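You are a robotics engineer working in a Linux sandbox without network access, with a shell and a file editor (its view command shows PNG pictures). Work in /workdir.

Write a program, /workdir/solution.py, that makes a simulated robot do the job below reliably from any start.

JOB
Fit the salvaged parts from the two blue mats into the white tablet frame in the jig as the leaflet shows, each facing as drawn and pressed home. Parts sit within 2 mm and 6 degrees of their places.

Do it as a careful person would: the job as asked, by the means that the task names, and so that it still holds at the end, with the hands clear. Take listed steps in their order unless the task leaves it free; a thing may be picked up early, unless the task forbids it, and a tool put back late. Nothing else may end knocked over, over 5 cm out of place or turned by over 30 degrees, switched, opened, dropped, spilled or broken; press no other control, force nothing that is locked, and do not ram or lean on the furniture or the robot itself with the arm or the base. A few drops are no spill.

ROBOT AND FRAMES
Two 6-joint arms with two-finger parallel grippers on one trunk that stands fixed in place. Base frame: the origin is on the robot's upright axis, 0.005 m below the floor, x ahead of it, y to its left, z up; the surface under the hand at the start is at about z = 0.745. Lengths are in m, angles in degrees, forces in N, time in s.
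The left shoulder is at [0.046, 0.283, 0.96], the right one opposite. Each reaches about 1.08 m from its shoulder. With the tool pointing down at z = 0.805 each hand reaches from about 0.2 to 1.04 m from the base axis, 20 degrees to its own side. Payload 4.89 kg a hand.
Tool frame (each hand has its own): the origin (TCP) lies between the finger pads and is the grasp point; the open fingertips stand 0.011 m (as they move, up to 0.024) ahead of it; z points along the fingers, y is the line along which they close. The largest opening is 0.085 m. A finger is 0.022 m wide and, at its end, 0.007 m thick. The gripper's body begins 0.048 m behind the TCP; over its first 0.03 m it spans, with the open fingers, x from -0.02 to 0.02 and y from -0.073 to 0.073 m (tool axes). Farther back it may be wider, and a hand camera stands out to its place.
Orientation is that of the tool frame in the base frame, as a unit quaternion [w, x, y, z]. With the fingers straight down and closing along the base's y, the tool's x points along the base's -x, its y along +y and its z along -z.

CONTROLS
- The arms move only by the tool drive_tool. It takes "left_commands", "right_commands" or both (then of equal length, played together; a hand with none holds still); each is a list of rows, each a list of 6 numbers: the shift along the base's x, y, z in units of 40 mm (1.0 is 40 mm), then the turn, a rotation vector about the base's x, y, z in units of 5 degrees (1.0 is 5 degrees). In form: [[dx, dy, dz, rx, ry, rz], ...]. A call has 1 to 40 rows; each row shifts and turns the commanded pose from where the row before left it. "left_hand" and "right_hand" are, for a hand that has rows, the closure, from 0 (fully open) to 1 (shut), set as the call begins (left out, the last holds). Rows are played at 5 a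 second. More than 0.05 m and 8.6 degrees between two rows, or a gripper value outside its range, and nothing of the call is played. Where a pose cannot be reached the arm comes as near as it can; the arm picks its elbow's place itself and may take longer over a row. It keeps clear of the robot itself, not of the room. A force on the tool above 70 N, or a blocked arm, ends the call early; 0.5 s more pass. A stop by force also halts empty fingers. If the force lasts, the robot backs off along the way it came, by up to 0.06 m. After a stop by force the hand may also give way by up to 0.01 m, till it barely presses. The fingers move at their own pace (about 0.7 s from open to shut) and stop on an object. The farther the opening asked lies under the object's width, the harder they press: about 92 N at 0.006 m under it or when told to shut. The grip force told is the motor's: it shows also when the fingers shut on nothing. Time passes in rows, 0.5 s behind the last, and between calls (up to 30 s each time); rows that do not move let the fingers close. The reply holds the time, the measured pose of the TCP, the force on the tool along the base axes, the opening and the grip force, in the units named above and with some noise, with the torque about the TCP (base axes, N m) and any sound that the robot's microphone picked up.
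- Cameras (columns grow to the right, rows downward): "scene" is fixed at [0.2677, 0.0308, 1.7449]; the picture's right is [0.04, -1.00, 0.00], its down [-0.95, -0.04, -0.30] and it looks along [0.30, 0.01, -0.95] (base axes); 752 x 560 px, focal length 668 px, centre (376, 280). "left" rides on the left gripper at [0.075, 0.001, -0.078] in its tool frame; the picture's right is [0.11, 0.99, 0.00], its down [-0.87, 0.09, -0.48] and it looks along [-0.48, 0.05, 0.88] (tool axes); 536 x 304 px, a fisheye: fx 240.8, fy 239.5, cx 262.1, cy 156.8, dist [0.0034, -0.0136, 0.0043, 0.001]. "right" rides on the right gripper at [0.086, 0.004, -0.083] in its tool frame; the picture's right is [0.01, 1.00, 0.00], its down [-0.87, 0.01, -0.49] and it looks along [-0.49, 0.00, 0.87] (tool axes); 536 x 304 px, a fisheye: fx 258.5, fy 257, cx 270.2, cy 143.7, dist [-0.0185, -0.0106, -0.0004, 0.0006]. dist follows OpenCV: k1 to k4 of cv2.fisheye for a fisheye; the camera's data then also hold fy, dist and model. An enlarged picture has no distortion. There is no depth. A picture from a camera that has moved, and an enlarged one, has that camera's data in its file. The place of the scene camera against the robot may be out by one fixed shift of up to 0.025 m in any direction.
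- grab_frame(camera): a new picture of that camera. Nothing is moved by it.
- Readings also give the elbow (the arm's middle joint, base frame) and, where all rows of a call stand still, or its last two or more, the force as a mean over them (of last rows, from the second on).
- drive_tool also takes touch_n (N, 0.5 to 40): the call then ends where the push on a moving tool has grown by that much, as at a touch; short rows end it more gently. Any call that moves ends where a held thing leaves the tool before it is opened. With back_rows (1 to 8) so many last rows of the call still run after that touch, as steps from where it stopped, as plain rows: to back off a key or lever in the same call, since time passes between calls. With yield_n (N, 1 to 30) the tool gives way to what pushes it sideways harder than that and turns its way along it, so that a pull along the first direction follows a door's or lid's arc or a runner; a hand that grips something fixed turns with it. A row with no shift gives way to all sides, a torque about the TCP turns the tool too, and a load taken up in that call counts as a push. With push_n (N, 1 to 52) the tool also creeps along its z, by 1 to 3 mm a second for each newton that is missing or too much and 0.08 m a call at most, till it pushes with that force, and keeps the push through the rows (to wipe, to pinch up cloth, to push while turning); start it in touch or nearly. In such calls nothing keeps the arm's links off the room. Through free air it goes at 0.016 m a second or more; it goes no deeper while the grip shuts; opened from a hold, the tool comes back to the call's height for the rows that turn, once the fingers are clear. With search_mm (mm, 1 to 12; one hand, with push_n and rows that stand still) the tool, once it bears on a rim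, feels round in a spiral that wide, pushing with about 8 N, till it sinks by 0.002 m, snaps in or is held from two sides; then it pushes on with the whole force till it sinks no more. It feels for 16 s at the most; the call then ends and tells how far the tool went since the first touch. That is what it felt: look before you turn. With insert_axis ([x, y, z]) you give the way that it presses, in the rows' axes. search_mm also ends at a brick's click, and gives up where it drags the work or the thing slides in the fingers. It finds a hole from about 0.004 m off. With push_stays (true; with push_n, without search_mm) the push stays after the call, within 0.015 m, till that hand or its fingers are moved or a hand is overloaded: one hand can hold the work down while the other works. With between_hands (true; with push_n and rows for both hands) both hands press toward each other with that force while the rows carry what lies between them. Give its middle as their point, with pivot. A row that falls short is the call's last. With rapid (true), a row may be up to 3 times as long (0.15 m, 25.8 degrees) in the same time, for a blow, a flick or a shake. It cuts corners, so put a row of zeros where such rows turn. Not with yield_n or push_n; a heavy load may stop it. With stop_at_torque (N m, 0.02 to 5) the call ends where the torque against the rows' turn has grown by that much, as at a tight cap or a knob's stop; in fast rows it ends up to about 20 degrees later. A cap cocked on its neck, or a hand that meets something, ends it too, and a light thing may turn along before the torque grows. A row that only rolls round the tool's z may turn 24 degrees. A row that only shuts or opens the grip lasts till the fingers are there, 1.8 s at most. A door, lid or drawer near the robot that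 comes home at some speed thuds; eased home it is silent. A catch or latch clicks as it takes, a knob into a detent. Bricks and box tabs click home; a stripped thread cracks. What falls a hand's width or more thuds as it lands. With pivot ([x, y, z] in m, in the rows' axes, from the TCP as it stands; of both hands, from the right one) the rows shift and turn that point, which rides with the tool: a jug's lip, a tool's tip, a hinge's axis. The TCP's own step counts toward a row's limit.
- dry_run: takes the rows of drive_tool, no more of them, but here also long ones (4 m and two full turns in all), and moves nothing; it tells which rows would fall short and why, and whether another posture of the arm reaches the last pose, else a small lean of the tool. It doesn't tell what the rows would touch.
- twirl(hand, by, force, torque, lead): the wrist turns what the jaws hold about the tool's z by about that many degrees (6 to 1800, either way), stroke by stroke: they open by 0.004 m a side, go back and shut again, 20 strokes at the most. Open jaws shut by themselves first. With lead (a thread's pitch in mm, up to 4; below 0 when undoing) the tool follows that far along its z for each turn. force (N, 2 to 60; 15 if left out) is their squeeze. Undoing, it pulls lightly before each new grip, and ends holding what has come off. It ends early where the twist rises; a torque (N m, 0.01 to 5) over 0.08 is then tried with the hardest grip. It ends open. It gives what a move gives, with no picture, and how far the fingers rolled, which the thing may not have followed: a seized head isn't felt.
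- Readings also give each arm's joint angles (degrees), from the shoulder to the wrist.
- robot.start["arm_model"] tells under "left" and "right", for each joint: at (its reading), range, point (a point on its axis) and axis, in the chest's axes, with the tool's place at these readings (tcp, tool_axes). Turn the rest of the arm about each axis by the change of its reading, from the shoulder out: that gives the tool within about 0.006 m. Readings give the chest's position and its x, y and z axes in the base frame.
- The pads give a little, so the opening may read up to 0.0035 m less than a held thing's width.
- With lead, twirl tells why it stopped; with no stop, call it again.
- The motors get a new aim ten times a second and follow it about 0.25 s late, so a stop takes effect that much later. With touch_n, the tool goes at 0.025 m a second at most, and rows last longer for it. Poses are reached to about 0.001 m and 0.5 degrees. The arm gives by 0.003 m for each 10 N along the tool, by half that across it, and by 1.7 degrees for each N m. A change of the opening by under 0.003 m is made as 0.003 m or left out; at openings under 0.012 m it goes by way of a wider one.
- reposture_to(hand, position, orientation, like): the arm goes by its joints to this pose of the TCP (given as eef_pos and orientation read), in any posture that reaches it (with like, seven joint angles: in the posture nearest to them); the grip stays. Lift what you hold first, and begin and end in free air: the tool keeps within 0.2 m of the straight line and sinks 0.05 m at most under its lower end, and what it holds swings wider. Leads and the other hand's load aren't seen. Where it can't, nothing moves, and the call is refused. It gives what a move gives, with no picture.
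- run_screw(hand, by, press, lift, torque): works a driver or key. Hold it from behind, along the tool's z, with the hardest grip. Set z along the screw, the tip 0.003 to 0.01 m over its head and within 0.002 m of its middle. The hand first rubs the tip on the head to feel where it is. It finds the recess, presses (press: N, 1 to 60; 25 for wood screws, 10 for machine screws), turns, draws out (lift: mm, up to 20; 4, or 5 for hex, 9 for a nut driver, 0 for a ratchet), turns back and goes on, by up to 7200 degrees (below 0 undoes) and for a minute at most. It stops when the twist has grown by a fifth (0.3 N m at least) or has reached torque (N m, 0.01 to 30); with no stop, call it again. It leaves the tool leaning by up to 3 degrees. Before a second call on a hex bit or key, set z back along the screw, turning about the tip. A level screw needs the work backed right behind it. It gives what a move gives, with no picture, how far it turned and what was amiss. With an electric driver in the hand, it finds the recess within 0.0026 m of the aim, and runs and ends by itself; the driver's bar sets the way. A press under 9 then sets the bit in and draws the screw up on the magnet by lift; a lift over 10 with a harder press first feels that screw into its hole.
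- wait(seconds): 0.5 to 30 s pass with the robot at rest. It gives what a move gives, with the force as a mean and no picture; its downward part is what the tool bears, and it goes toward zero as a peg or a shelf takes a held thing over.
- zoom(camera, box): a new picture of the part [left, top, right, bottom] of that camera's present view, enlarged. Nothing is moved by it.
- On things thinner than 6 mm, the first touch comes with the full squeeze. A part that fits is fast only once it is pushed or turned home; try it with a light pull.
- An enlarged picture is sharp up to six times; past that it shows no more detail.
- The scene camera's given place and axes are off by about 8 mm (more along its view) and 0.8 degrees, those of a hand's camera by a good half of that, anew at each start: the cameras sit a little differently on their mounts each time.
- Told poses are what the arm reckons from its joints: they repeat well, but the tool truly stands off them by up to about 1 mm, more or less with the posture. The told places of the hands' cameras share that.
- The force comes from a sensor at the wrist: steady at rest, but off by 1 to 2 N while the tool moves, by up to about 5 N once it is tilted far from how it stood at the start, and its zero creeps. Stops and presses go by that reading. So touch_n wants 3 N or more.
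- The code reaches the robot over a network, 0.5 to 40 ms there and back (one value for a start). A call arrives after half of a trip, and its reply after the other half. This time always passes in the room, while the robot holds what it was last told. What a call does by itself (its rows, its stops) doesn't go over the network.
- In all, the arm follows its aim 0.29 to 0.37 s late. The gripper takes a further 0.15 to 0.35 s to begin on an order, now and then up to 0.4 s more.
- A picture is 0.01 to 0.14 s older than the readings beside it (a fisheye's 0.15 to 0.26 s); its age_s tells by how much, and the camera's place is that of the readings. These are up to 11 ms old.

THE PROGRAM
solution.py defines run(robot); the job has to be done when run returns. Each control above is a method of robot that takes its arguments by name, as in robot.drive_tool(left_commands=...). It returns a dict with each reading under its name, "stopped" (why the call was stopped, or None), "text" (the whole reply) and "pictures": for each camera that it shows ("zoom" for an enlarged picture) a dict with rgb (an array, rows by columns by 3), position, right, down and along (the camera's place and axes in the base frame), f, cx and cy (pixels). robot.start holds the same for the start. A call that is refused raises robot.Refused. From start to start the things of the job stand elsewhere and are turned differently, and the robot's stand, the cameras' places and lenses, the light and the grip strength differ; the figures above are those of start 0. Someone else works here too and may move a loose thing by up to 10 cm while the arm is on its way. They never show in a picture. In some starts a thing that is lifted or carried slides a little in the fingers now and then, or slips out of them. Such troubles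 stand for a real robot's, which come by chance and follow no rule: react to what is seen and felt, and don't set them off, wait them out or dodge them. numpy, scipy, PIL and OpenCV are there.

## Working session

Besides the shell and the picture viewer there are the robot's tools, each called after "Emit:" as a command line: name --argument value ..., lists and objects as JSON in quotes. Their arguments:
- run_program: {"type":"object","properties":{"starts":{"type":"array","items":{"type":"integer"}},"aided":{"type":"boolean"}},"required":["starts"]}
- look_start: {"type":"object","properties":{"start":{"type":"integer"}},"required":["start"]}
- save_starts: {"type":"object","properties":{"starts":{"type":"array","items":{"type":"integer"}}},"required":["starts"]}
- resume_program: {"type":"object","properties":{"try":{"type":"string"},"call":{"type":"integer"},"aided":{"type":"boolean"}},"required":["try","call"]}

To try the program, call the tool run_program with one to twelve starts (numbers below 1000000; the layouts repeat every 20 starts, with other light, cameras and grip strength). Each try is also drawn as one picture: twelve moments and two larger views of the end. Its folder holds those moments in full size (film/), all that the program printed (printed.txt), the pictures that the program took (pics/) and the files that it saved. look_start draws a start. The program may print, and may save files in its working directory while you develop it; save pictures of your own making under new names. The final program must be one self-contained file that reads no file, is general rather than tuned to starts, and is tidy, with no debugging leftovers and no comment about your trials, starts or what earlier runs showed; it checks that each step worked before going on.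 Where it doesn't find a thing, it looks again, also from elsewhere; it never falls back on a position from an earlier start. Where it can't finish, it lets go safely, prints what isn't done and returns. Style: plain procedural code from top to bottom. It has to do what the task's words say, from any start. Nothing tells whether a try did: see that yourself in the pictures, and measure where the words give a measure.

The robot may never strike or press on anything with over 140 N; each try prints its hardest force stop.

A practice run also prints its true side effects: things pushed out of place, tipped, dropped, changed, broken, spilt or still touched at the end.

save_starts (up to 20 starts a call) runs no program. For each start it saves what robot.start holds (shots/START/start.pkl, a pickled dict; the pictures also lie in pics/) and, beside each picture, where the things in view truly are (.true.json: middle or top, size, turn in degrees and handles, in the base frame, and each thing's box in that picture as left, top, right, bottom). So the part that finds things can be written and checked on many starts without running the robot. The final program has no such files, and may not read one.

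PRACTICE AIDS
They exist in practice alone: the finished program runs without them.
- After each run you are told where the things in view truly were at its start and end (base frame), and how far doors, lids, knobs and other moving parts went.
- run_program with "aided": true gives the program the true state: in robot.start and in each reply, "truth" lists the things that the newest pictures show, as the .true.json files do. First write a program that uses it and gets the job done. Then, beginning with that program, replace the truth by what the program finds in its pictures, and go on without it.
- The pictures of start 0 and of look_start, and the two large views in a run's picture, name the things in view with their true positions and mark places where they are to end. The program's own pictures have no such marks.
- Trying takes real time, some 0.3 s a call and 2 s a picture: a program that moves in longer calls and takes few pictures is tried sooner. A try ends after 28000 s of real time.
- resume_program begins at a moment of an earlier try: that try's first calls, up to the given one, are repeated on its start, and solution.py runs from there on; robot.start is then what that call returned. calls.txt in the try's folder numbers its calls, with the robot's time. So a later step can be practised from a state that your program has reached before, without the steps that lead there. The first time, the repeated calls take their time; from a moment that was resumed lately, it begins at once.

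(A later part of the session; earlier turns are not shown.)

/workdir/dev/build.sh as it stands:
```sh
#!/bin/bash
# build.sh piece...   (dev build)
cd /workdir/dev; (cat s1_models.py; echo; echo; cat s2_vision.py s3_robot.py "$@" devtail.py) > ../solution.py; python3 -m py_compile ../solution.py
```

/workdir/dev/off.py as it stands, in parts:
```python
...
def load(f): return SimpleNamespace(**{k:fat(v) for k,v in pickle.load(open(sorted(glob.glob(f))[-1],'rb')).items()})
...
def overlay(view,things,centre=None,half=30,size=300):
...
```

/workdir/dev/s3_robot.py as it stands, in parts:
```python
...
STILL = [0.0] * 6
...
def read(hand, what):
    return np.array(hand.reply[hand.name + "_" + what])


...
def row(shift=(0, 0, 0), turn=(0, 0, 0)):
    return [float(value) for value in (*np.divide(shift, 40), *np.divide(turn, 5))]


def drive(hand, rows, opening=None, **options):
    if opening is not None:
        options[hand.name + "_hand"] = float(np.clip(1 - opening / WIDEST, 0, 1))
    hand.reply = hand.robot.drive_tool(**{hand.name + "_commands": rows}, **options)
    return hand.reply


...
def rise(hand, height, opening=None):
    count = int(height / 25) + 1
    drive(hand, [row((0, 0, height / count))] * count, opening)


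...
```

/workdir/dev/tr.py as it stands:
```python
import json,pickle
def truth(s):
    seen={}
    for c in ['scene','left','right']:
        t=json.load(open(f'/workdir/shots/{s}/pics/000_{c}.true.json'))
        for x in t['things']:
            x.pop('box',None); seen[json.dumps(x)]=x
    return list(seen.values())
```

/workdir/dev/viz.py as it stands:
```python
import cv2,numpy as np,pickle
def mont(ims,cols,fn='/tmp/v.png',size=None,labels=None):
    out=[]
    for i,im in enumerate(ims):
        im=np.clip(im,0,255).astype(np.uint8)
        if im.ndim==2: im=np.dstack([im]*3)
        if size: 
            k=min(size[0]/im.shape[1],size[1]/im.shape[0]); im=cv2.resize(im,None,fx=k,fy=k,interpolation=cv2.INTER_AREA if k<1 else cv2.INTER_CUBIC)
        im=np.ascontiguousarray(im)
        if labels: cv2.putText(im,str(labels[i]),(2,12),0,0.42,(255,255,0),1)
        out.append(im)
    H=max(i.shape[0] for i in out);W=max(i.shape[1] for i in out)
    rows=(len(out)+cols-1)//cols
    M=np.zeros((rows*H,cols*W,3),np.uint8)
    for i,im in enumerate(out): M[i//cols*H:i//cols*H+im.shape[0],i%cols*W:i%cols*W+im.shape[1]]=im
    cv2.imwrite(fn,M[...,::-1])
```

Emit:
run_program --starts '[9,11,22,34]' --aided true

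```text
start 9: the program ran to its end; ended at 1571 s after 1126 calls; force stops 0; side effects: none; picture: runs/013_start9/film.png
truly, at the start (base frame, m): flat tablet battery middle [0.628, 0.412, 0.758], turned -113.0 degrees; flat tablet battery middle [0.615, 0.318, 0.758], turned -89.0 degrees; black tablet speaker middle [0.593, -0.194, 0.758], turned 41.0 degrees; black tablet speaker middle [0.433, 0.452, 0.758], turned -86.0 degrees; green main board middle [0.51, 0.378, 0.758], turned 55.0 degrees; teal charging board middle [0.426, 0.389, 0.757], turned -158.0 degrees; long shield can middle [0.527, -0.192, 0.756], turned -57.0 degrees; square shield can middle [0.529, -0.257, 0.756], turned -113.0 degrees; orange flex link middle [0.458, -0.213, 0.756], turned 96.0 degrees; white headphone jack middle [0.399, -0.224, 0.758], turned 119.0 degrees; gold aerial block middle [0.541, -0.318, 0.757], turned 114.0 degrees; camera module middle [0.47, -0.305, 0.758], turned 105.0 degrees; red buzzer motor middle [0.411, -0.301, 0.758], turned 104.0 degrees; narrow blue board middle [0.608, -0.297, 0.757], turned -87.0 degrees; grey side key middle [0.416, 0.328, 0.758], turned -97.0 degrees; blue parts mat middle [0.5, -0.261, 0.75], turned -82.0 degrees
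truly, at the end (base frame, m): flat tablet battery middle [0.588, 0.097, 0.761], turned -93.0 degrees; flat tablet battery middle [0.585, 0.016, 0.761], turned -93.0 degrees; black tablet speaker middle [0.554, -0.045, 0.761], turned 87.0 degrees; black tablet speaker middle [0.556, 0.159, 0.761], turned 87.0 degrees; green main board middle [0.511, 0.073, 0.761], turned -92.0 degrees; teal charging board middle [0.507, -0.022, 0.761], turned -94.0 degrees; long shield can middle [0.513, 0.11, 0.763], turned -92.0 degrees; square shield can middle [0.511, 0.073, 0.763], turned -94.0 degrees; orange flex link middle [0.508, 0.006, 0.763], turned 87.0 degrees; white headphone jack middle [0.511, 0.162, 0.763], turned -92.0 degrees; gold aerial block middle [0.601, 0.148, 0.762], turned -93.0 degrees; camera module middle [0.637, 0.152, 0.762], turned -92.0 degrees; red buzzer motor middle [0.6, -0.048, 0.761], turned -93.0 degrees; narrow blue board middle [0.63, -0.041, 0.76], turned -93.0 degrees; grey side key middle [0.617, 0.175, 0.761], turned -93.0 degrees; white battery middle [0.444, -0.481, 0.758], turned -96.0 degrees

start 11: the program ran to its end; ended at 1480 s after 1142 calls; force stops 0; side effects: none; picture: runs/013_start11/film.png
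truly, at the start (base frame, m): flat tablet battery middle [0.59, 0.574, 0.745], turned -100.0 degrees; flat tablet battery middle [0.618, 0.486, 0.745], turned 109.0 degrees; black tablet speaker middle [0.411, 0.532, 0.746], turned -47.0 degrees; black tablet speaker middle [0.725, -0.063, 0.746], turned -8.0 degrees; green main board middle [0.505, 0.488, 0.745], turned 74.0 degrees; teal charging board middle [0.426, 0.468, 0.745], turned -168.0 degrees; long shield can middle [0.654, -0.039, 0.744], turned -129.0 degrees; square shield can middle [0.649, -0.106, 0.744], turned -118.0 degrees; orange flex link middle [0.581, -0.048, 0.744], turned -91.0 degrees; white headphone jack middle [0.522, -0.04, 0.746], turned -96.0 degrees; gold aerial block middle [0.641, -0.163, 0.745], turned -96.0 degrees; camera module middle [0.573, -0.132, 0.746], turned -111.0 degrees; red buzzer motor middle [0.509, -0.115, 0.746], turned -110.0 degrees; narrow blue board middle [0.712, -0.157, 0.745], turned 89.0 degrees; grey side key middle [0.443, 0.412, 0.746], turned 139.0 degrees; blue parts mat middle [0.531, 0.503, 0.738], turned -72.0 degrees
truly, at the end (base frame, m): flat tablet battery middle [0.628, 0.2, 0.748], turned -83.0 degrees; flat tablet battery middle [0.638, 0.119, 0.748], turned -83.0 degrees; black tablet speaker middle [0.586, 0.256, 0.749], turned -83.0 degrees; black tablet speaker middle [0.618, 0.053, 0.749], turned -83.0 degrees; green main board middle [0.556, 0.163, 0.748], turned -83.0 degrees; teal charging board middle [0.567, 0.069, 0.749], turned -84.0 degrees; long shield can middle [0.551, 0.201, 0.751], turned -85.0 degrees; square shield can middle [0.556, 0.163, 0.751], turned -174.0 degrees; orange flex link middle [0.564, 0.097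, 0.751], turned -84.0 degrees; white headphone jack middle [0.541, 0.251, 0.75], turned -85.0 degrees; gold aerial block middle [0.632, 0.252, 0.748], turned 97.0 degrees; camera module middle [0.667, 0.263, 0.749], turned -174.0 degrees; red buzzer motor middle [0.663, 0.059, 0.749], turned -173.0 degrees; narrow blue board middle [0.692, 0.07, 0.748], turned -84.0 degrees; grey side key middle [0.643, 0.281, 0.749], turned 97.0 degrees; blue parts mat middle [0.531, 0.503, 0.738], turned -72.0 degrees

start 22: the program ran to its end; ended at 1453 s after 1078 calls; force stops 0; side effects: none; picture: runs/013_start22/film.png
truly, at the start (base frame, m): flat tablet battery middle [0.661, 0.379, 0.747], turned -53.0 degrees; flat tablet battery middle [0.677, 0.278, 0.747], turned -94.0 degrees; black tablet speaker middle [0.489, 0.359, 0.747], turned -64.0 degrees; black tablet speaker middle [0.698, -0.255, 0.748], turned -17.0 degrees; green main board middle [0.57, 0.305, 0.747], turned 100.0 degrees; teal charging board middle [0.498, 0.295, 0.746], turned 174.0 degrees; long shield can middle [0.616, -0.253, 0.746], turned -86.0 degrees; square shield can middle [0.628, -0.321, 0.746], turned -97.0 degrees; orange flex link middle [0.551, -0.276, 0.746], turned -85.0 degrees; white headphone jack middle [0.48, -0.28, 0.748], turned -108.0 degrees; gold aerial block middle [0.636, -0.378, 0.747], turned -83.0 degrees; camera module middle [0.487, -0.362, 0.748], turned -91.0 degrees; red buzzer motor middle [0.559, -0.367, 0.748], turned 97.0 degrees; narrow blue board middle [0.709, -0.35, 0.747], turned -83.0 degrees; grey side key middle [0.507, 0.237, 0.748], turned -80.0 degrees; blue parts mat middle [0.591, -0.319, 0.739], turned -83.0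 degrees
truly, at the end (base frame, m): flat tablet battery middle [0.608, 0.043, 0.754], turned -76.0 degrees; flat tablet battery middle [0.629, -0.038, 0.754], turned -76.0 degrees; black tablet speaker middle [0.557, 0.095, 0.754], turned -76.0 degrees; black tablet speaker middle [0.617, -0.108, 0.754], turned -76.0 degrees; green main board middle [0.538, -0.004, 0.754], turned -76.0 degrees; teal charging board middle [0.562, -0.099, 0.753], turned -76.0 degrees; long shield can middle [0.529, 0.033, 0.756], turned -76.0 degrees; square shield can middle [0.538, -0.004, 0.756], turned -166.0 degrees; orange flex link middle [0.555, -0.071, 0.757], turned -76.0 degrees; white headphone jack middle [0.512, 0.084, 0.755], turned -76.0 degrees; gold aerial block middle [0.605, 0.097, 0.754], turned -76.0 degrees; camera module middle [0.639, 0.112, 0.755], turned -166.0 degrees; red buzzer motor middle [0.663, -0.097, 0.754], turned 105.0 degrees; narrow blue board middle [0.69, -0.081, 0.753], turned -76.0 degrees; grey side key middle [0.612, 0.128, 0.755], turned -75.0 degrees; white battery middle [0.554, -0.553, 0.747], turned -79.0 degrees

start 34: the program ran to its end; ended at 1570 s after 1178 calls; force stops 0; side effects: none; picture: runs/013_start34/film.png
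truly, at the start (base frame, m): flat tablet battery middle [0.772, 0.464, 0.758], turned -120.0 degrees; flat tablet battery middle [0.758, 0.35, 0.758], turned 62.0 degrees; black tablet speaker middle [0.582, 0.504, 0.758], turned 101.0 degrees; black tablet speaker middle [0.571, 0.439, 0.758], turned 108.0 degrees; green main board middle [0.657, 0.423, 0.758], turned -83.0 degrees; teal charging board middle [0.819, -0.172, 0.757], turned 83.0 degrees; long shield can middle [0.743, -0.174, 0.756], turned 112.0 degrees; square shield can middle [0.742, -0.234, 0.756], turned 107.0 degrees; orange flex link middle [0.676, -0.187, 0.756], turned -84.0 degrees; white headphone jack middle [0.604, -0.186, 0.758], turned 93.0 degrees; gold aerial block middle [0.751, -0.294, 0.757], turned -86.0 degrees; camera module middle [0.676, -0.277, 0.758], turned -99.0 degrees; red buzzer motor middle [0.612, -0.264, 0.758], turned 82.0 degrees; narrow blue board middle [0.824, -0.271, 0.757], turned 90.0 degrees; grey side key middle [0.558, 0.371, 0.758], turned -99.0 degrees; blue parts mat middle [0.71, -0.232, 0.75], turned -86.0 degrees
truly, at the end (base frame, m): flat tablet battery middle [0.748, 0.039, 0.763], turned -56.0 degrees; flat tablet battery middle [0.7, 0.11, 0.761], turned -56.0 degrees; black tablet speaker middle [0.761, -0.033, 0.764], turned 124.0 degrees; black tablet speaker middle [0.633, 0.143, 0.761], turned 124.0 degrees; green main board middle [0.649, 0.041, 0.762], turned -56.0 degrees; teal charging board middle [0.705, -0.043, 0.763], turned -56.0 degrees; long shield can middle [0.627, 0.074, 0.764], turned 125.0 degrees; square shield can middle [0.649, 0.041, 0.764], turned 122.0 degrees; orange flex link middle [0.688, -0.018,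 0.766], turned -56.0 degrees; white headphone jack middle [0.593, 0.117, 0.761], turned -56.0 degrees; gold aerial block middle [0.678, 0.162, 0.76], turned -55.0 degrees; camera module middle [0.706, 0.188, 0.763], turned -142.0 degrees; red buzzer motor middle [0.801, -0.006, 0.765], turned 34.0 degrees; narrow blue board middle [0.823, 0.019, 0.763], turned -56.0 degrees; grey side key middle [0.675, 0.194, 0.761], turned -56.0 degrees; blue charging lead middle [0.567, 0.644, 0.746]
```

```bash
cd /workdir/dev; cat > sm.py <<'E'
import sys,re,glob
for d in sys.argv[1:]:
    print(d); line=''
    for l in open(d+'/log.txt'):
        w=l.split()
        if len(w)<3: continue
        k=w[2]
        P=lambda i=0:[float(x) for x in re.findall(r'<([^>]*)>',l)[i].replace('|','').split()]
        if k=='.':
            if 'heard' in l: line+='*'+re.search(r'heard: *(\w+)',l).group(1)+'* '
            continue
        if k=='=====': print(line); line=w[3][:6].ljust(6)+' '
        elif k=='touched': line+='t%.1f '%float(w[3])
        elif k=='grip': line+='g%.0f/%.1f '%(float(w[4]),float(w[6]))
        elif k=='hover': p=P(); line+='h%.1f(%.1f,%.1f) '%(float(w[3]),p[0],p[1])
        elif k=='landed': line+='L%.1f '%P()[2]
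        elif k=='stirred' and '<' in l: line+='S%.1f '%P()[2]
        elif k in('released','rubbed','pressed'): p=P(); line+='%s[%.1f %.1f z%.1f %.1f] '%(k[:2].upper(),*p[:4])
        elif k in('top','bear','stirred'): line+='%s%.1f '%(k[0],float(w[3]))
        elif k=='dragged': line+='d%.1f '%float([x for x in w if x!='SNAP'][-1])
        elif k=='press': line+='p%.1f '%float(w[4]) if w[3] in('8','50') else w[3]+' '
        elif k in('NO','ERR','Traceback','real'): line+=l.strip()
    print(line)
E
python3 sm.py ../runs/013_start{9,11,22,34}
```

```text
../runs/013_start9

chargi t0.3 g16/3.6 h0.8(0.1,0.1) L3.0 RE[0.3 0.1 z1.7 0.2] t1.9 b1.7 d1.8 s1.8 RU[0.0 0.1 z1.8 0.4] t2.0 b1.8 d1.8 s1.8 RU[0.2 0.3 z1.8 -0.0] t2.1 p1.8 16 30 p1.1 PR[0.2 0.3 z1.7 0.1] 
main   t-0.7 g17/4.5 h1.0(0.8,0.4) L1.6 RE[-0.2 0.3 z1.4 0.3] *snap* t-0.2 b-0.3 d-0.3 s-0.4 RU[-0.1 0.1 z0.3 0.2] t-0.4 p-0.6 16 30 p-1.0 PR[-0.1 0.1 z0.4 0.2] 
square t0.9 g17/4.1 h0.9(0.1,-0.3) L1.5 RE[0.1 0.2 z1.8 -1.3] *snap* t0.7 b0.5 d0.6 s0.6 RU[2.0 -0.8 z7.1 -1.4] t0.7 b0.5 d0.6 s0.5 RU[2.9 1.0 z4.5 2.6] t0.8 p0.6 16 30 p0.0 PR[2.0 -1.0 z7.4 -0.2] 
long   t0.3 g17/3.9 h0.9(-0.3,-0.1) L2.3 RE[0.1 0.1 z1.9 0.2] *snap* t0.7 b0.6 d0.6 s0.6 RU[0.0 -0.0 z0.1 0.2] t0.8 p0.6 16 30 p0.0 PR[0.0 -0.1 z0.3 0.3] 
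flex   t0.7 g17/5.0 h0.5(0.1,0.1) L3.8 RE[0.3 0.3 z1.5 -1.2] t1.7 b1.5 d1.5 s1.5 RU[0.2 0.1 z1.6 -0.4] t1.7 b1.3 d1.3 s1.3 RU[-0.1 0.2 z1.8 0.2] t1.6 p1.2 16 *snap* 30 PR[-0.1 0.3 z0.5 0.3] 
headph t-0.0 g29/4.6 h0.8(-0.5,0.5) L1.2 S1.1 RE[-0.3 0.0 z1.1 0.2] t1.3 b1.1 d1.1 s1.2 RU[0.3 -0.1 z0.8 -1.3] t1.5 b1.2 d1.1 s1.1 RU[0.4 0.1 z1.1 0.2] t2.0 p1.6 16 30 p0.6 PR[0.1 -0.2 z1.0 0.2] 
side   g39/3.3 h0.9(0.5,-0.1) L4.1 S1.7 RE[0.7 0.1 z1.4 0.1] t1.6 *snap* p0.2 PR[0.5 2.3 z-3.2 -2.0] 
camera t0.4 g22/3.4 h0.9(0.3,0.3) L1.5 S1.4 RE[-0.3 0.2 z1.3 -1.4] t1.6 b1.3 d1.4 s1.4 RU[0.3 0.0 z1.3 0.7] t1.5 *snap* b1.0 d0.2 s0.2 RU[0.0 0.1 z-0.2 -1.0] t0.6 p0.3 16 30 p-0.3 PR[-0.0 0.1 z0.1 -1.1] 
aerial t0.1 g20/3.9 h0.9(0.0,-0.0) L2.2 RE[-0.4 -0.1 z1.1 -0.2] t1.2 b1.0 d1.1 s1.1 RU[0.2 -0.2 z1.1 0.3] t1.2 b0.9 d0.9 s0.9 RU[0.1 0.0 z1.2 -0.1] t1.4 p1.1 16 30 p0.3 PR[-0.1 0.3 z1.1 -0.1] 
buzzer t0.9 g14/4.2 h0.5(0.6,-0.0) L1.1 S0.8 RE[0.4 0.2 z1.1 0.4] t1.4 b1.2 d1.2 s1.2 RU[0.3 -0.1 z0.9 0.3] t1.5 b1.2 d1.3 s1.2 RU[0.4 0.2 z1.0 -0.2] t1.5 p1.3 16 *snap* 30 PR[-0.0 0.1 z-0.3 -0.1] 
narrow t-0.5 g20/4.1 h0.4(0.1,-0.4) L2.7 RE[-0.0 0.3 z1.9 -0.8] t1.9 b1.6 d1.7 s1.7 RU[0.2 -0.0 z2.1 -0.5] t2.0 b1.6 d1.6 *snap* s0.4 RU[-0.0 0.1 z0.7 -0.1] t0.7 p0.4 16 30 p-0.4 PR[0.0 0.0 z0.9 -0.1] 
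speake t0.8 g21/3.6 h0.8(0.6,-0.0) L1.2 S0.6 RE[0.1 0.2 z0.6 -0.3] t0.6 b0.4 d0.4 s0.4 RU[0.1 0.2 z0.1 -0.3] t0.4 p0.3 16 30 p-0.1 PR[0.1 0.2 z0.2 -0.3] 
speake t0.2 g20/3.6 h0.9(-0.1,-0.3) L1.7 S0.7 RE[-0.2 -0.0 z0.7 0.1] t1.2 b1.1 d1.1 s0.9 RU[-0.2 -0.1 z0.5 0.1] t0.7 p0.3 16 30 p-0.1 PR[-0.2 0.2 z-0.0 0.1] 
batter t0.1 g16/2.9 h1.0(0.0,0.3) L0.6 RE[-0.1 -0.2 z0.1 -0.1] t0.7 p0.6 16 30 p0.4 PR[-0.2 -0.1 z-0.0 -0.1] 
batter t0.8 g16/4.0 h1.0(0.1,-0.3) L0.4 RE[-0.1 0.1 z-0.1 -0.1] t0.5 p0.4 16 30 p0.2 PR[-0.0 0.2 z-0.3 -0.1] 1126 1571 real 1947.557 cpu 188.724
../runs/013_start11

chargi t0.4 g18/4.0 h0.9(0.4,-0.2) L3.0 RE[0.2 -0.2 z1.8 -0.1] t1.4 b1.2 d1.2 s1.4 RU[-0.1 -0.2 z1.8 -0.3] t1.6 b1.3 d1.3 s1.1 RU[0.3 0.2 z1.8 0.2] t1.3 p0.9 16 30 p0.6 PR[-0.1 -0.3 z1.7 0.0] 
main   t-1.6 g18/5.1 h0.9(1.0,-0.3) L3.1 RE[0.0 0.2 z1.4 -0.5] t1.0 b0.7 d0.6 s0.4 RU[0.1 0.1 z1.8 0.0] t1.2 b0.7 d0.6 s0.4 RU[0.2 0.3 z1.6 -0.1] t0.6 p0.3 16 30 *snap* p-1.2 PR[-0.2 0.1 z0.5 -0.0] 
square t1.1 g18/3.0 h1.0(-0.7,-0.7) L1.7 RE[-0.1 0.4 z4.5 -0.1] t1.8 b1.7 d1.7 s1.7 RU[-0.2 0.5 z5.2 -0.0] t1.9 b1.6 d1.6 s1.6 RU[0.2 0.4 z4.6 -0.2] t2.3 p1.9 *snap* 16 PR[-0.1 -0.2 z0.5 -0.2] 
long   t0.2 g18/4.4 h1.0(-0.4,-1.0) L1.9 RE[0.3 0.0 z2.4 0.2] t1.5 b1.4 d1.3 s1.3 RU[-0.3 -0.1 z1.7 0.4] t1.7 b1.4 d1.4 s1.2 RU[0.0 -0.1 z1.9 0.6] t1.7 p1.4 16 *snap* 30 PR[-1.6 -0.6 z6.9 0.5] 
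flex   t-0.4 g17/4.5 h0.6(-0.0,-0.1) L3.3 RE[-0.2 0.1 z1.5 1.4] t1.3 b1.1 d1.1 s1.1 RU[-0.1 -0.0 z1.8 0.8] t1.5 b1.2 d1.2 s1.1 RU[0.3 0.2 z1.7 -0.3] t1.2 p0.8 *snap* 16 PR[-0.1 0.0 z0.6 -0.2] 
headph t0.2 g25/3.6 h0.7(-0.0,0.5) L1.5 S1.4 RE[0.5 -0.1 z1.8 -0.0] t1.7 b1.5 d1.4 s1.5 RU[0.3 -0.3 z1.5 0.3] t1.0 b0.8 d0.7 s0.7 RU[0.3 0.1 z1.4 0.2] t1.2 p0.9 16 30 p-0.1 PR[0.2 -0.2 z1.4 -2.2] 
side   g35/3.8 h0.5(-0.0,0.3) L0.6 S0.5 RE[0.5 -0.1 z1.6 -0.2] *snap* t-0.3 p-0.5 16 30 p-1.3 PR[0.5 -0.2 z0.1 -0.2] 
camera t0.1 g20/3.0 h1.0(0.3,-0.0) L0.3 S-0.0 RE[-0.0 0.3 z1.4 0.1] t1.2 b1.0 d1.1 s1.0 RU[0.4 -0.1 z1.2 -1.5] t0.9 b0.6 d0.6 s0.6 RU[-0.1 -0.1 z1.4 -0.2] t0.8 p0.4 *snap* 16 PR[0.0 0.0 z0.1 -0.1] 
aerial t0.7 g18/4.4 h0.9(0.3,-0.1) L2.2 RE[0.0 0.2 z1.2 -0.3] t1.2 b1.1 d1.0 s1.1 RU[0.3 -0.1 z1.4 0.9] t0.8 b0.4 *snap* d-0.2 s-0.2 RU[-0.0 0.0 z0.0 0.5] t-0.0 p-0.2 16 30 p-1.0 PR[0.0 -0.0 z0.1 0.5] 
buzzer t0.1 g13/4.1 h0.7(0.0,-0.1) L0.6 S0.3 RE[0.3 0.0 z1.3 0.1] t1.0 b0.9 d0.9 s0.9 RU[-0.3 -0.1 z1.0 0.8] t1.0 b0.8 d0.7 s0.7 RU[-0.1 -0.1 z1.1 0.1] t1.2 p0.9 16 *snap* 30 PR[-0.1 -0.0 z-0.2 -0.0] 
narrow t-0.1 g18/3.6 h0.9(0.4,0.6) L2.9 RE[0.5 0.1 z2.0 -0.5] t2.2 b1.9 d2.0 s2.0 RU[0.1 0.0 z1.8 -0.4] t2.4 *snap* b0.4 d0.4 s0.4 RU[0.1 0.0 z0.7 -0.3] t0.8 p0.6 16 30 p-0.2 PR[-0.0 0.0 z0.5 -0.3] 
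speake t-0.1 g18/3.3 h0.9(-0.2,0.0) L0.2 S0.2 RE[0.2 0.2 z0.2 -0.2] t-0.1 p-0.2 16 30 p-0.6 PR[0.1 0.1 z0.2 -0.2] 
speake t-0.1 g18/4.3 h0.8(0.0,-0.2) L1.4 S1.3 RE[0.1 0.1 z0.7 0.1] t0.3 b0.2 d0.2 s0.2 RU[0.1 0.1 z-0.3 0.3] t0.3 p0.1 16 30 p-0.4 PR[-0.0 -0.0 z0.2 0.2] 
batter t-0.4 g18/3.8 h1.0(0.1,0.3) L0.6 RE[0.1 -0.1 z0.1 -0.1] t0.3 p0.1 16 30 p-0.2 PR[0.1 -0.1 z-0.1 -0.0] 
batter t0.1 g18/3.1 h1.0(-0.0,0.2) L0.9 RE[-0.3 -0.2 z-0.2 -0.1] t0.2 p0.1 16 30 p-0.2 PR[-0.2 -0.1 z0.2 0.0] 1142 1480 real 1893.292 cpu 189.318
../runs/013_start22

chargi t-0.1 g17/3.1 h0.9(0.5,0.3) L2.5 RE[-0.0 0.4 z1.9 1.0] t1.9 b1.8 d1.8 s1.8 RU[0.2 0.1 z2.0 -0.3] t1.7 b1.4 d1.4 s1.3 RU[0.2 0.3 z1.8 0.1] t1.7 p1.3 16 30 p0.7 PR[0.2 0.2 z1.9 0.1] 
main   t-0.5 g21/4.8 h1.0(0.2,0.7) L4.2 RE[-0.2 -0.2 z1.7 0.0] t0.8 b0.8 d0.8 s0.7 RU[0.2 -0.2 z1.6 0.0] t0.7 b0.4 d0.4 s0.4 RU[0.2 0.2 z2.0 0.0] t0.7 p0.4 16 30 *snap* p-0.9 PR[-0.1 0.0 z0.7 0.1] 
square t0.2 g18/3.6 h0.8(0.2,0.2) L1.6 RE[0.2 -0.2 z1.8 -0.1] t1.8 b1.5 d1.6 s1.6 RU[0.2 -0.1 z1.9 -0.4] t1.9 *snap* b0.7 d0.6 s0.6 RU[-0.0 0.0 z0.5 -0.0] t0.6 p0.5 16 30 p-0.2 PR[-0.0 0.0 z0.7 0.0] 
long   t1.3 g21/4.4 h0.6(-0.1,-0.1) L3.0 RE[0.1 -0.2 z1.9 -0.1] t1.5 b1.3 d1.3 s1.4 RU[0.1 -0.1 z1.7 -0.2] t1.4 b1.0 d1.0 s1.1 RU[0.0 -0.1 z2.0 -0.2] t1.8 p1.4 16 *snap* 30 PR[-0.0 -0.0 z0.2 -0.0] 
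flex   t0.0 g16/5.6 h0.5(0.3,0.3) L4.5 RE[-0.1 -0.4 z1.9 -0.5] t1.5 b1.3 d1.3 s1.3 RU[0.1 -0.2 z1.8 -0.2] t1.6 b1.2 d1.3 s1.2 RU[0.1 -0.3 z1.5 -0.2] t1.4 p1.0 16 *snap* 30 PR[-0.1 0.1 z0.4 -0.2] 
headph t0.2 g18/3.1 h0.7(-0.0,0.9) *snap* L0.5 S0.4 RE[-0.0 -0.0 z0.4 -0.5] t0.3 p0.1 16 30 p-3.0 PR[0.0 -0.1 z0.2 -0.5] 
side   g56/3.8 h0.8(-0.3,-0.3) L-1.8 *snap* S-2.4 RE[0.5 -0.2 z0.4 0.2] t-2.6 p-3.0 16 30 p-3.7 PR[0.3 -0.3 z0.7 0.2] 
camera t0.2 g30/4.5 h0.9(0.1,-0.1) *snap* L-2.7 S-2.9 RE[0.0 -0.1 z-0.0 0.0] t-3.2 p-3.5 16 30 p-3.8 PR[0.0 -0.1 z0.1 0.0] 
aerial t0.3 g21/4.0 h0.9(0.0,-0.4) L0.9 RE[0.1 0.4 z1.1 -0.6] t-0.9 b-1.1 d-1.1 s-1.0 RU[0.2 0.2 z1.1 -0.1] t-0.1 b-0.5 d-0.5 s-0.5 RU[0.2 -0.0 z1.2 0.2] t-0.6 p-0.9 16 *snap* 30 PR[-0.1 0.1 z0.0 0.2] 
buzzer t0.2 g18/4.1 h0.7(0.0,-0.1) L1.1 S1.0 RE[0.2 0.3 z0.6 -0.3] t1.2 b1.1 d1.2 s1.1 RU[0.1 -0.0 z0.6 0.1] t1.1 b0.9 d0.8 s0.9 RU[0.2 0.1 z0.6 0.9] t1.1 p0.9 16 *snap* 30 PR[0.2 0.1 z-0.9 0.8] 
narrow t-0.1 g21/3.4 h1.0(0.5,0.4) L2.7 RE[0.2 -0.0 z1.8 0.7] t1.8 b1.6 d1.6 s1.4 RU[0.5 0.0 z1.7 0.6] t1.9 b1.4 *snap* d0.8 s0.7 RU[0.2 0.1 z-0.1 0.4] t0.4 p0.2 16 30 p-0.5 PR[0.1 0.1 z0.4 0.3] 
speake t0.5 g17/3.8 h0.9(0.2,-0.2) L1.1 S0.8 RE[-0.4 0.0 z1.3 -1.6] t0.6 b0.1 d0.1 s0.1 RU[0.2 0.1 z0.1 0.1] t0.1 p-0.3 16 30 p-1.0 PR[-0.2 0.0 z0.2 -0.0] 
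speake t-0.1 g21/3.8 h0.9(-0.2,-0.1) L0.9 S0.8 RE[0.2 0.3 z0.5 0.2] t0.4 p-0.1 16 30 p-0.5 PR[0.1 0.2 z-0.1 0.1] 
batter t-0.1 g18/3.7 h1.0(0.5,0.1) L0.5 RE[-0.2 -0.1 z0.1 0.0] t0.1 p-0.4 16 30 p-0.6 PR[-0.2 -0.2 z0.1 0.0] 
batter t0.5 g16/4.0 h1.0(0.4,-0.2) L1.0 RE[-0.1 0.2 z0.1 0.0] t0.4 p0.4 16 30 p0.2 PR[-0.3 0.0 z-0.0 -0.0] 1078 1453 real 1790.475 cpu 181.009
../runs/013_start34

chargi t-1.8 g16/4.3 h0.4(-0.6,-0.6) L2.1 RE[-0.1 0.1 z2.0 0.3] *snap* t0.0 b-0.4 d-0.4 s-1.6 RU[-0.1 -0.2 z0.8 -0.0] t-0.8 b-1.3 d-1.3 s-1.4 RU[-0.1 -0.0 z0.8 -0.0] t-1.3 p-1.8 16 30 p-2.2 PR[-0.1 -0.1 z0.9 0.0] 
main   t-1.0 g17/4.6 h0.8(0.8,0.1) L3.0 RE[-0.4 -0.1 z1.7 -0.1] *snap* t-0.4 b-0.5 d-0.4 s-0.5 RU[-0.1 -0.0 z0.6 -0.0] t-0.1 b-0.3 d-0.3 s-0.4 RU[-0.2 -0.1 z0.7 -0.1] t-0.0 p-0.2 16 30 p-0.9 PR[-0.1 -0.0 z0.6 -0.1] 
square t0.0 g18/3.3 h1.0(-0.3,-0.7) L1.1 RE[-0.0 0.2 z0.8 -0.2] t1.3 b1.1 d1.1 s1.1 RU[-0.2 0.4 z0.9 1.5] t1.4 b1.0 d1.1 s1.1 RU[0.2 0.1 z1.1 -3.3] t1.4 p1.1 16 *snap* 30 PR[-0.1 0.2 z-0.2 -0.4] 
long   t0.0 g22/3.8 h0.8(-0.4,0.1) L1.4 RE[0.2 0.2 z0.8 -1.3] t1.4 b1.2 d1.2 s1.4 RU[-0.3 0.4 z0.9 0.7] t1.4 b0.9 d0.9 s1.0 RU[0.3 0.0 z0.9 1.8] t1.4 p1.1 16 *snap* 30 PR[-0.0 0.2 z-0.3 0.1] 
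flex   t-0.3 g18/5.1 h0.6(0.0,0.7) L3.0 RE[-0.1 -0.1 z2.1 -0.3] t0.9 b0.6 d0.7 s0.6 RU[0.1 -0.4 z1.6 0.3] t1.2 b0.2 *snap* d-0.7 s-0.7 RU[-0.1 -0.0 z0.5 0.2] t-0.1 p-0.7 16 30 p-1.5 PR[-0.1 -0.1 z0.6 0.2] 
headph t-0.6 g45/3.4 h0.7(-0.1,0.5) L0.8 S0.7 RE[-0.1 -0.3 z1.6 -0.6] t1.2 b1.0 d1.1 s0.9 RU[0.1 -0.2 z1.5 -1.1] t1.2 b-0.1 d-2.2 s-4.5 RU[0.3 0.2 z1.4 -0.3] t1.1 p-0.9 16 *snap* 30 PR[0.0 0.1 z0.1 -0.2] 
side   g75/4.6 h0.8(-0.7,0.4) L0.2 S0.1 RE[0.3 0.5 z0.6 -1.0] *snap* t-1.0 p-1.2 16 30 p-2.1 PR[0.4 -0.2 z0.1 -0.1] 
camera t-0.6 g22/3.3 h0.8(0.9,-0.4) L-0.6 S-1.1 RE[0.3 -2.6 z0.7 2.9] t0.1 b-0.2 d-0.7 s-0.5 RU[0.4 -2.7 z0.6 2.5] t-0.6 b-1.1 d-1.6 s-2.1 RU[0.8 -2.5 z-0.9 3.0] t0.1 p-0.5 16 30 p-2.2 PR[0.3 -2.4 z0.8 3.2] 
aerial t-0.0 g20/4.7 h0.9(0.7,-0.1) L1.2 RE[-0.2 0.1 z0.8 0.1] t-0.5 b-0.8 d-0.7 s-0.8 RU[-0.1 0.1 z1.2 0.5] t-0.4 *snap* b-1.8 d-1.9 s-1.9 RU[0.1 0.1 z-0.8 0.9] t-1.3 p-1.6 16 30 p-2.4 PR[-0.0 0.1 z-0.5 0.9] 
buzzer t-0.2 g22/4.4 h0.6(1.0,-0.0) L-0.4 S-0.5 RE[-0.1 -0.0 z0.6 0.0] *snap* t-0.9 b-1.0 d-0.9 s-1.0 RU[-0.0 0.2 z-0.7 0.1] t-0.8 p-1.0 16 30 p-2.0 PR[-0.0 0.1 z-0.5 0.1] 
narrow t-0.8 g22/3.7 h0.5(-0.4,-0.3) L1.2 RE[-0.8 0.1 z2.7 -0.0] *snap* t-1.1 b-1.3 d-1.1 s-1.1 RU[-0.0 0.0 z0.8 -0.0] t-1.2 b-2.4 d-3.5 s-3.5 RU[0.0 0.3 z0.3 -0.0] t-0.9 p-2.7 16 30 p-5.0 PR[0.0 0.2 z0.6 -0.0] 
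speake t-0.3 g17/4.6 h0.9(-0.3,-0.4) L1.8 S1.6 RE[-0.1 -0.2 z1.2 0.3] t1.7 b1.7 d1.7 s1.5 RU[0.0 0.1 z0.6 0.3] t1.5 b0.7 d0.7 s0.6 RU[0.1 0.1 z0.2 0.2] t0.8 p0.6 16 30 p0.0 PR[0.0 0.1 z0.2 0.2] 
speake t0.9 g16/4.4 h0.8(-0.6,0.1) L1.6 S1.1 RE[0.2 0.3 z0.8 0.2] t1.9 b1.9 d1.9 s1.8 RU[0.2 0.2 z1.0 0.3] t1.8 b1.7 d1.6 s1.5 RU[0.4 0.2 z0.7 0.2] t1.5 p1.3 16 30 p-0.0 PR[0.4 0.2 z-0.1 0.2] 
batter t-0.3 g18/4.0 h1.0(0.0,-0.0) L-0.0 RE[0.1 -0.1 z0.3 0.0] t0.4 p0.3 16 30 p0.0 PR[0.1 -0.2 z0.3 -0.0] 
batter t0.5 g17/3.0 h1.0(-0.1,-0.1) L1.2 RE[-0.1 0.2 z0.2 -0.2] t0.4 p0.3 16 30 p0.2 PR[-0.0 0.1 z0.2 -0.1] 1178 1570 real 1954.693 cpu 187.383
```

```bash
cd /workdir/dev; cat > t6.py <<'E'
exec(open('off.py').read())
ims=[];lab=[]
for s,n,h in ((9,'charg',25),(34,'charg',25),(9,'aerial',17),(9,'headph',13)):
    d=load(f'../runs/013_start{s}/k*pressed_{n}*')
    for v in d.views: ims.append(overlay(v,[],np.array([0,0,2.]),h,420)[50:370])
mont(ims,3)
E
python3 t6.py; grep -A200 "===== charging" ../runs/013_start9/log.txt | grep -B12 -m1 "press 50" | cut -c1-250; grep -h heard ../runs/013_start9/log.txt | cut -c1-300 | head -5
```

```text
111 189 rubbed <0.17 0.35 1.77 | -0.03 0.62 -0.48> pairs z [2.187 1.588 1.703] [[[0.506 -0.022 0.761] -93.000 0 [0.760 0.763]]]
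112 194    . l 19 {'left_hand': 1.0} [506.7 -22.3 793.6] [-0.7  0.6  0.7] w 0.0 g 35 
113 195    . l 1 {'left_hand': 1.0} [506.7 -22.3 793.7] [-0.4  0.5  0.5] w 0.0 g 35 
114 198    . l 14 {'touch_n': 4} [506.9 -22.1 786.9] [-0.7  0.5  1.5] w 0.0 g 32 stopped in row 11 (left hand): the force on the tool changed by as much as was asked; the commanded pose now lies on the row's line, as far along as the tool got
114 198 top 2.14 
115 199    . l 5 {'push_n': 8} [506.9 -22.1 786.6] [-2.   1.3  7.3] w 0.0 g 33 
115 199   press 8 1.84 
116 201    . l 5 {'push_n': 16} [506.8 -22.2 786.4] [-2.   2.7 14.6] w 0.0 g 33 
116 201   press 16 1.64 
117 203    . l 5 {'push_n': 30} [506.6 -22.  786. ] [-5.3  5.7 30.5] w 0.0 g 33 
117 203   press 30 1.24 
118 204    . l 5 {'push_n': 50} [506.6 -22.1 785.9] [-10.4   9.3  51.6] w 0.0 g 33 
118 204   press 50 1.14 
163 264    . l 14 {'touch_n': 4} [510.2  72.  785.7] [-0.1  0.1  1.6] w 0.0 g 33 heard: snap / stopped in row 12 (left hand): the force on the tool changed by as much as was asked; the commanded pose now lies on the row's line, as far along as the tool got
230 356    . r 14 {'touch_n': 4} [511.   71.9 788.4] [-0.2 -0.8 -0.1] w 0.0 g 32 heard: snap / stopped in row 10 (right hand): the force on the tool changed by as much as was asked; the commanded pose now lies on the row's line, as far along as the tool got
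313 472    . r 14 {'touch_n': 4} [512.6 109.9 788.2] [-0.6 -0.1  0.3] w 0.0 g 33 heard: snap / stopped in row 12 (right hand): the force on the tool changed by as much as was asked; the commanded pose now lies on the row's line, as far along as the tool got
416 614    . r 5 {'push_n': 30} [506.8   6.1 787.9] [-7.6 -5.  30.8] w 0.0 g 33 heard: snap
544 793    . l 5 {'push_n': 8} [615.7 173.6 787.4] [-2.3  1.   5.9] w 0.0 g 33 heard: snap
```

View /tmp/v.png

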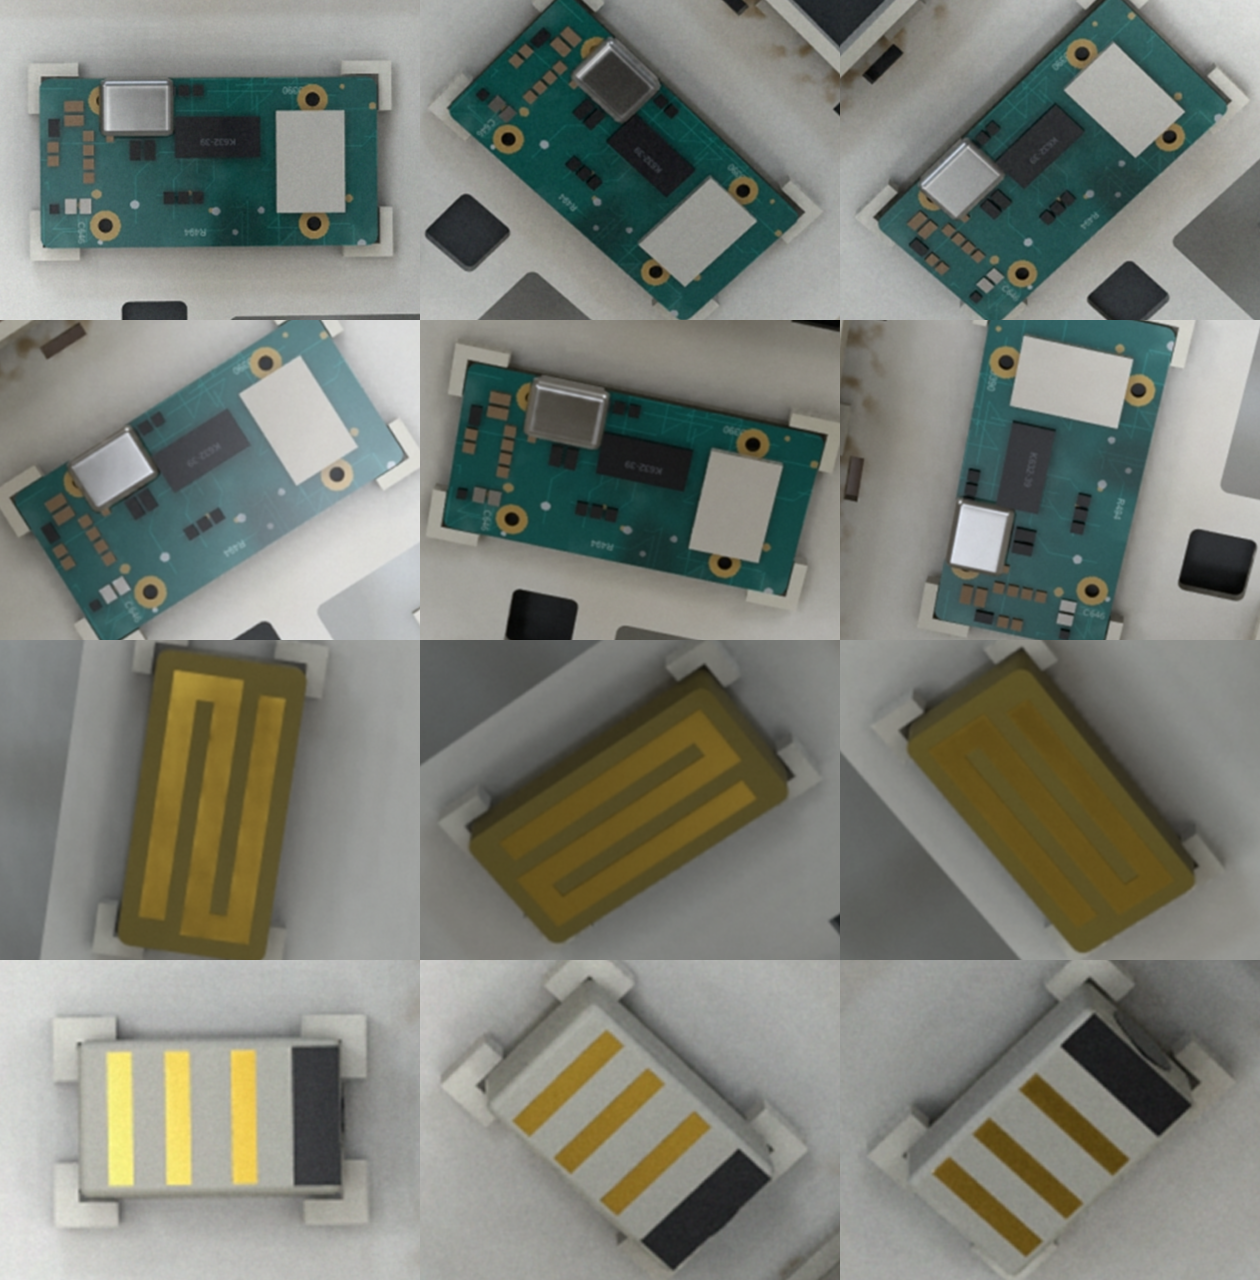

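```bash
cd /workdir/dev; cat > t8.py <<'E'
import re,sys,numpy as np
for d in sys.argv[1:]:
    line='';sn=False
    for l in open(d+'/log.txt'):
        if '=====' in l:
            if len(line)>12 and not re.search('speak|batt',line): print(line)
            line=d[-2:]+' '+l.split()[3][:6].ljust(7);sn=False
        m=re.search(r"\. ([lr]) (\d+) \{'push_n': (\d+)\} \[([^\]]*)\] \[([^\]]*)\]",l)
        if m and not sn and int(m.group(2)) in (5,6):
            f=np.array(m.group(5).split(),float);line+='%s%s:%.0f/%.2f%s '%(m.group(1),m.group(3),f[2],np.hypot(*f[:2])/f[2],'*'*('heard' in l))
        if 'heard' in l: sn=True
E
python3 t8.py ../runs/013_start{9,11,22,34} ../runs/011_start{0,3}
```

```text
t9 chargi l8:7/0.33 l16:15/0.23 l30:30/0.26 l50:52/0.27 
t9 flex   r8:9/0.33 r16:15/0.32 r30:31/0.30* 
t9 headph l8:8/0.22 l16:16/0.26 l30:28/0.26 l50:51/0.22 
t9 side   l8:6/0.43* 
t9 aerial r8:8/0.34 r16:17/0.18 r30:32/0.26 r50:49/0.28 
t9 buzzer r8:7/0.32 r16:15/0.29 r30:31/0.34* 
11 chargi l8:9/0.26 l16:16/0.29 l30:30/0.20 l50:52/0.24 
11 main   l8:7/0.31 l16:15/0.24 l30:29/0.25 l50:49/0.25* 
11 square r8:8/0.10 r16:17/0.29* 
11 long   l8:8/0.18 l16:15/0.24 l30:28/0.25* 
11 flex   l8:8/0.24 l16:16/0.33* 
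11 headph l8:8/0.20 l16:16/0.25 l30:29/0.25 l50:48/0.25 
11 camera l8:9/0.20 l16:13/0.09* 
11 buzzer l8:9/0.27 l16:15/0.32 l30:28/0.34* 
22 chargi l8:9/0.25 l16:16/0.28 l30:30/0.31 l50:50/0.32 
22 main   l8:9/0.26 l16:16/0.27 l30:30/0.30 l50:47/0.33* 
22 long   r8:9/0.08 r16:15/0.15 r30:30/0.30* 
22 flex   r8:7/0.36 r16:18/0.21 r30:30/0.24* 
22 aerial r8:8/0.25 r16:16/0.19 r30:29/0.23* 
22 buzzer r8:8/0.28 r16:16/0.31 r30:31/0.31* 
34 square r8:6/0.06 r16:14/0.20 r30:31/0.25* 
34 long   r8:7/0.15 r16:15/0.15 r30:30/0.22* 
34 headph r8:6/0.36 r16:14/0.33 r30:29/0.32* 
34 camera r8:8/0.11 r16:16/0.06 r30:30/0.04 r50:50/0.08 
t0 chargi r8:7/0.27 r16:16/0.28 r30:28/0.29* 
t0 main   l8:7/0.22 l16:15/0.23 l30:32/0.25* 
t0 long   r8:7/0.11 r16:16/0.15* 
t0 flex   r8:8/0.42* 
t0 headph r8:9/0.34 r16:17/0.34 r30:31/0.32 r50:50/0.29 
t0 camera r8:8/0.08 r16:16/0.11 r30:30/0.21 r50:51/0.25 
t0 aerial r8:8/0.25 r16:16/0.30 r30:29/0.27 r50:50/0.29 
t0 buzzer r8:7/0.18 r16:16/0.07 r30:29/0.17 r50:49/0.19 
t0 narrow r8:9/0.13 r16:17/0.21 r30:30/0.18 r50:48/0.22 
t3 chargi l8:9/0.13 l16:15/0.18 l30:28/0.22* 
t3 main   l8:8/0.27 l16:17/0.30 l30:31/0.29 l50:50/0.30 
t3 long   r8:7/0.09 r16:16/0.29* 
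```

```bash
cd /workdir/dev; sed -n '113,116p' ../runs/013_start9/calls.txt | cut -c1-150; cat > x5.py <<'E'

def run(robot):
    hand = SimpleNamespace(robot=robot, name="left", reply=robot.start)
    def say(tag):
        r = hand.reply
        print(tag, np.round(1000 * read(hand, "eef_pos"), 1), read(hand, "force"), read(hand, "wrist_torque"), "SNAP" * ("heard" in r["text"]))
        return "heard" in r["text"]
    for f in (4, 8, 14, 24):
        rise(hand, 4); drive(hand, [STILL])
        drive(hand, [row((0, 0, -1))] * 25, touch_n=f)
        if say("tap %d" % f): return
    drive(hand, [STILL] * 25, push_n=20)
    if say("long 20"): return
    for s in np.diff([(0, 0), (1, 0), (0, 0), (-1, 0), (0, 0), (0, 1), (0, 0), (0, -1), (0, 0), (3, 0), (0, 0), (-3, 0), (0, 0), (0, 3), (0, 0), (0, -3)], axis=0):
        drive(hand, [row((*s, 0)), STILL], push_n=20)
        if say("step %s" % s): return
E
./build.sh x5.py
```

```text
113 195.1 s drive_tool
114 197.7 s drive_tool
115 199.4 s drive_tool
116 201.1 s drive_tool
```

Emit:
resume_program --try "013_start9" --call 114

```text
start 9: the program ran to its end; ended at 238 s after 28 calls; force stops 0; side effects: tb charge is still touched; picture: runs/014_start9/film.png
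truly, at the start (base frame, m): flat tablet battery middle [0.628, 0.412, 0.758], turned -113.0 degrees; flat tablet battery middle [0.615, 0.318, 0.758], turned -89.0 degrees; black tablet speaker middle [0.593, -0.194, 0.758], turned 41.0 degrees; black tablet speaker middle [0.433, 0.452, 0.758], turned -86.0 degrees; green main board middle [0.51, 0.378, 0.758], turned 55.0 degrees; teal charging board middle [0.426, 0.389, 0.757], turned -158.0 degrees; long shield can middle [0.527, -0.192, 0.756], turned -57.0 degrees; square shield can middle [0.529, -0.257, 0.756], turned -113.0 degrees; orange flex link middle [0.458, -0.213, 0.756], turned 96.0 degrees; white headphone jack middle [0.399, -0.224, 0.758], turned 119.0 degrees; gold aerial block middle [0.541, -0.318, 0.757], turned 114.0 degrees; camera module middle [0.47, -0.305, 0.758], turned 105.0 degrees; red buzzer motor middle [0.411, -0.301, 0.758], turned 104.0 degrees; narrow blue board middle [0.608, -0.297, 0.757], turned -87.0 degrees; grey side key middle [0.416, 0.328, 0.758], turned -97.0 degrees; blue parts mat middle [0.5, -0.261, 0.75], turned -82.0 degrees
truly, at the end (base frame, m): flat tablet battery middle [0.628, 0.412, 0.758], turned -113.0 degrees; flat tablet battery middle [0.615, 0.318, 0.758], turned -89.0 degrees; black tablet speaker middle [0.593, -0.194, 0.758], turned 41.0 degrees; black tablet speaker middle [0.433, 0.452, 0.758], turned -86.0 degrees; green main board middle [0.51, 0.378, 0.758], turned 55.0 degrees; teal charging board middle [0.506, -0.023, 0.761], turned -93.0 degrees; long shield can middle [0.527, -0.192, 0.756], turned -57.0 degrees; square shield can middle [0.529, -0.257, 0.756], turned -113.0 degrees; orange flex link middle [0.458, -0.213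, 0.756], turned 96.0 degrees; white headphone jack middle [0.399, -0.224, 0.758], turned 119.0 degrees; gold aerial block middle [0.541, -0.318, 0.757], turned 114.0 degrees; camera module middle [0.47, -0.305, 0.758], turned 105.0 degrees; red buzzer motor middle [0.411, -0.301, 0.758], turned 104.0 degrees; narrow blue board middle [0.608, -0.297, 0.757], turned -87.0 degrees; grey side key middle [0.416, 0.328, 0.758], turned -97.0 degrees; bare tablet frame middle [0.566, 0.055, 0.76], turned -93.0 degrees
tap 4 [506.6 -22.2 786.5] [-0.5 -0.1  1.3] [ 0.   -0.11  0.03] 
tap 8 [506.6 -22.5 786.5] [-0.4  0.3  1.7] [-0.08 -0.09  0.03] 
tap 14 [506.7 -22.3 786.7] [-0.8  0.7  2.2] [-0.04 -0.09  0.03] 
tap 24 [506.5 -22.4 786.9] [-1.2  0.8  2.7] [-0.02 -0.07  0.04] 
long 20 [506.6 -22.5 786.4] [-5.3  4.  21.9] [0.08 0.   0.04] 
step [1 0] [506.6 -22.5 786.4] [-4.7  4.1 19.7] [0.01 0.03 0.05] 
step [-1  0] [506.7 -22.6 786.4] [-4.5  3.7 19.6] [0.06 0.04 0.04] 
step [-1  0] [506.4 -22.5 786.4] [-0.3  1.6 20.9] [-0.01 -0.11  0.04] 
step [1 0] [506.4 -22.5 786.4] [-2.3  2.9 21.2] [ 0.01 -0.04  0.02] 
step [0 1] [506.6 -22.4 786.4] [-3.   0.6 21.1] [-0.04 -0.05  0.06] 
step [ 0 -1] [506.6 -22.5 786.4] [-1.9  2.4 19. ] [-0.01 -0.04  0.04] 
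step [ 0 -1] [506.7 -22.7 786.4] [-4.1  6.4 19.9] [0.09 0.01 0.04] 
step [0 1] [506.6 -22.6 786.4] [-2.2  2.7 19.1] [ 0.02 -0.05  0.04] 
step [3 0] [507.  -22.6 786.4] [-10.5   3.8  22.9] [0.06 0.16 0.11] 
step [-3  0] [506.8 -22.6 786.4] [-2.8  3.3 19.3] [-0.07 -0.06  0.02] 
step [-3  0] [506.1 -22.3 786.1] [ 4.6  1.7 18.3] [-0.02 -0.23  0.07] 
step [3 0] [506.6 -22.5 786.1] [-4.   3.8 21.4] [ 0.03 -0.05  0.  ] 
step [0 3] [506.8 -21.9 786.3] [-3.1 -2.9 18.8] [-0.15 -0.03  0.05] 
step [ 0 -3] [506.8 -22.2 786.3] [-2.   1.6 18.8] [-0.04 -0.09  0.05] 
step [ 0 -3] [507.  -22.9 786.2] [-2.8 11.2 20.1] [ 0.1  -0.06  0.1 ]
```

```bash
cd /workdir/dev; cat > x5.py <<'E'

def run(robot):
    hand = SimpleNamespace(robot=robot, name="left", reply=robot.start)
    def say(tag):
        r = hand.reply
        print(tag, np.round(1000 * read(hand, "eef_pos"), 1), read(hand, "force"), "SNAP" * ("heard" in r["text"]))
        return "heard" in r["text"]
    drive(hand, [STILL] * 5, push_n=12)
    for s in [(-1, 0.5)] * 4 + [(1, -0.5)] * 4 + [(0, 1)] * 3 + [(0, -1)] * 3:
        drive(hand, [row((*s, 0))] * 2 + [STILL], push_n=12)
        if say("step %s" % (s,)): return
    drive(hand, [STILL] * 5, push_n=45, search_mm=4)
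    print(hand.reply["text"][-300:])
    say("search")
E
./build.sh x5.py
```

```text
(no output)
```

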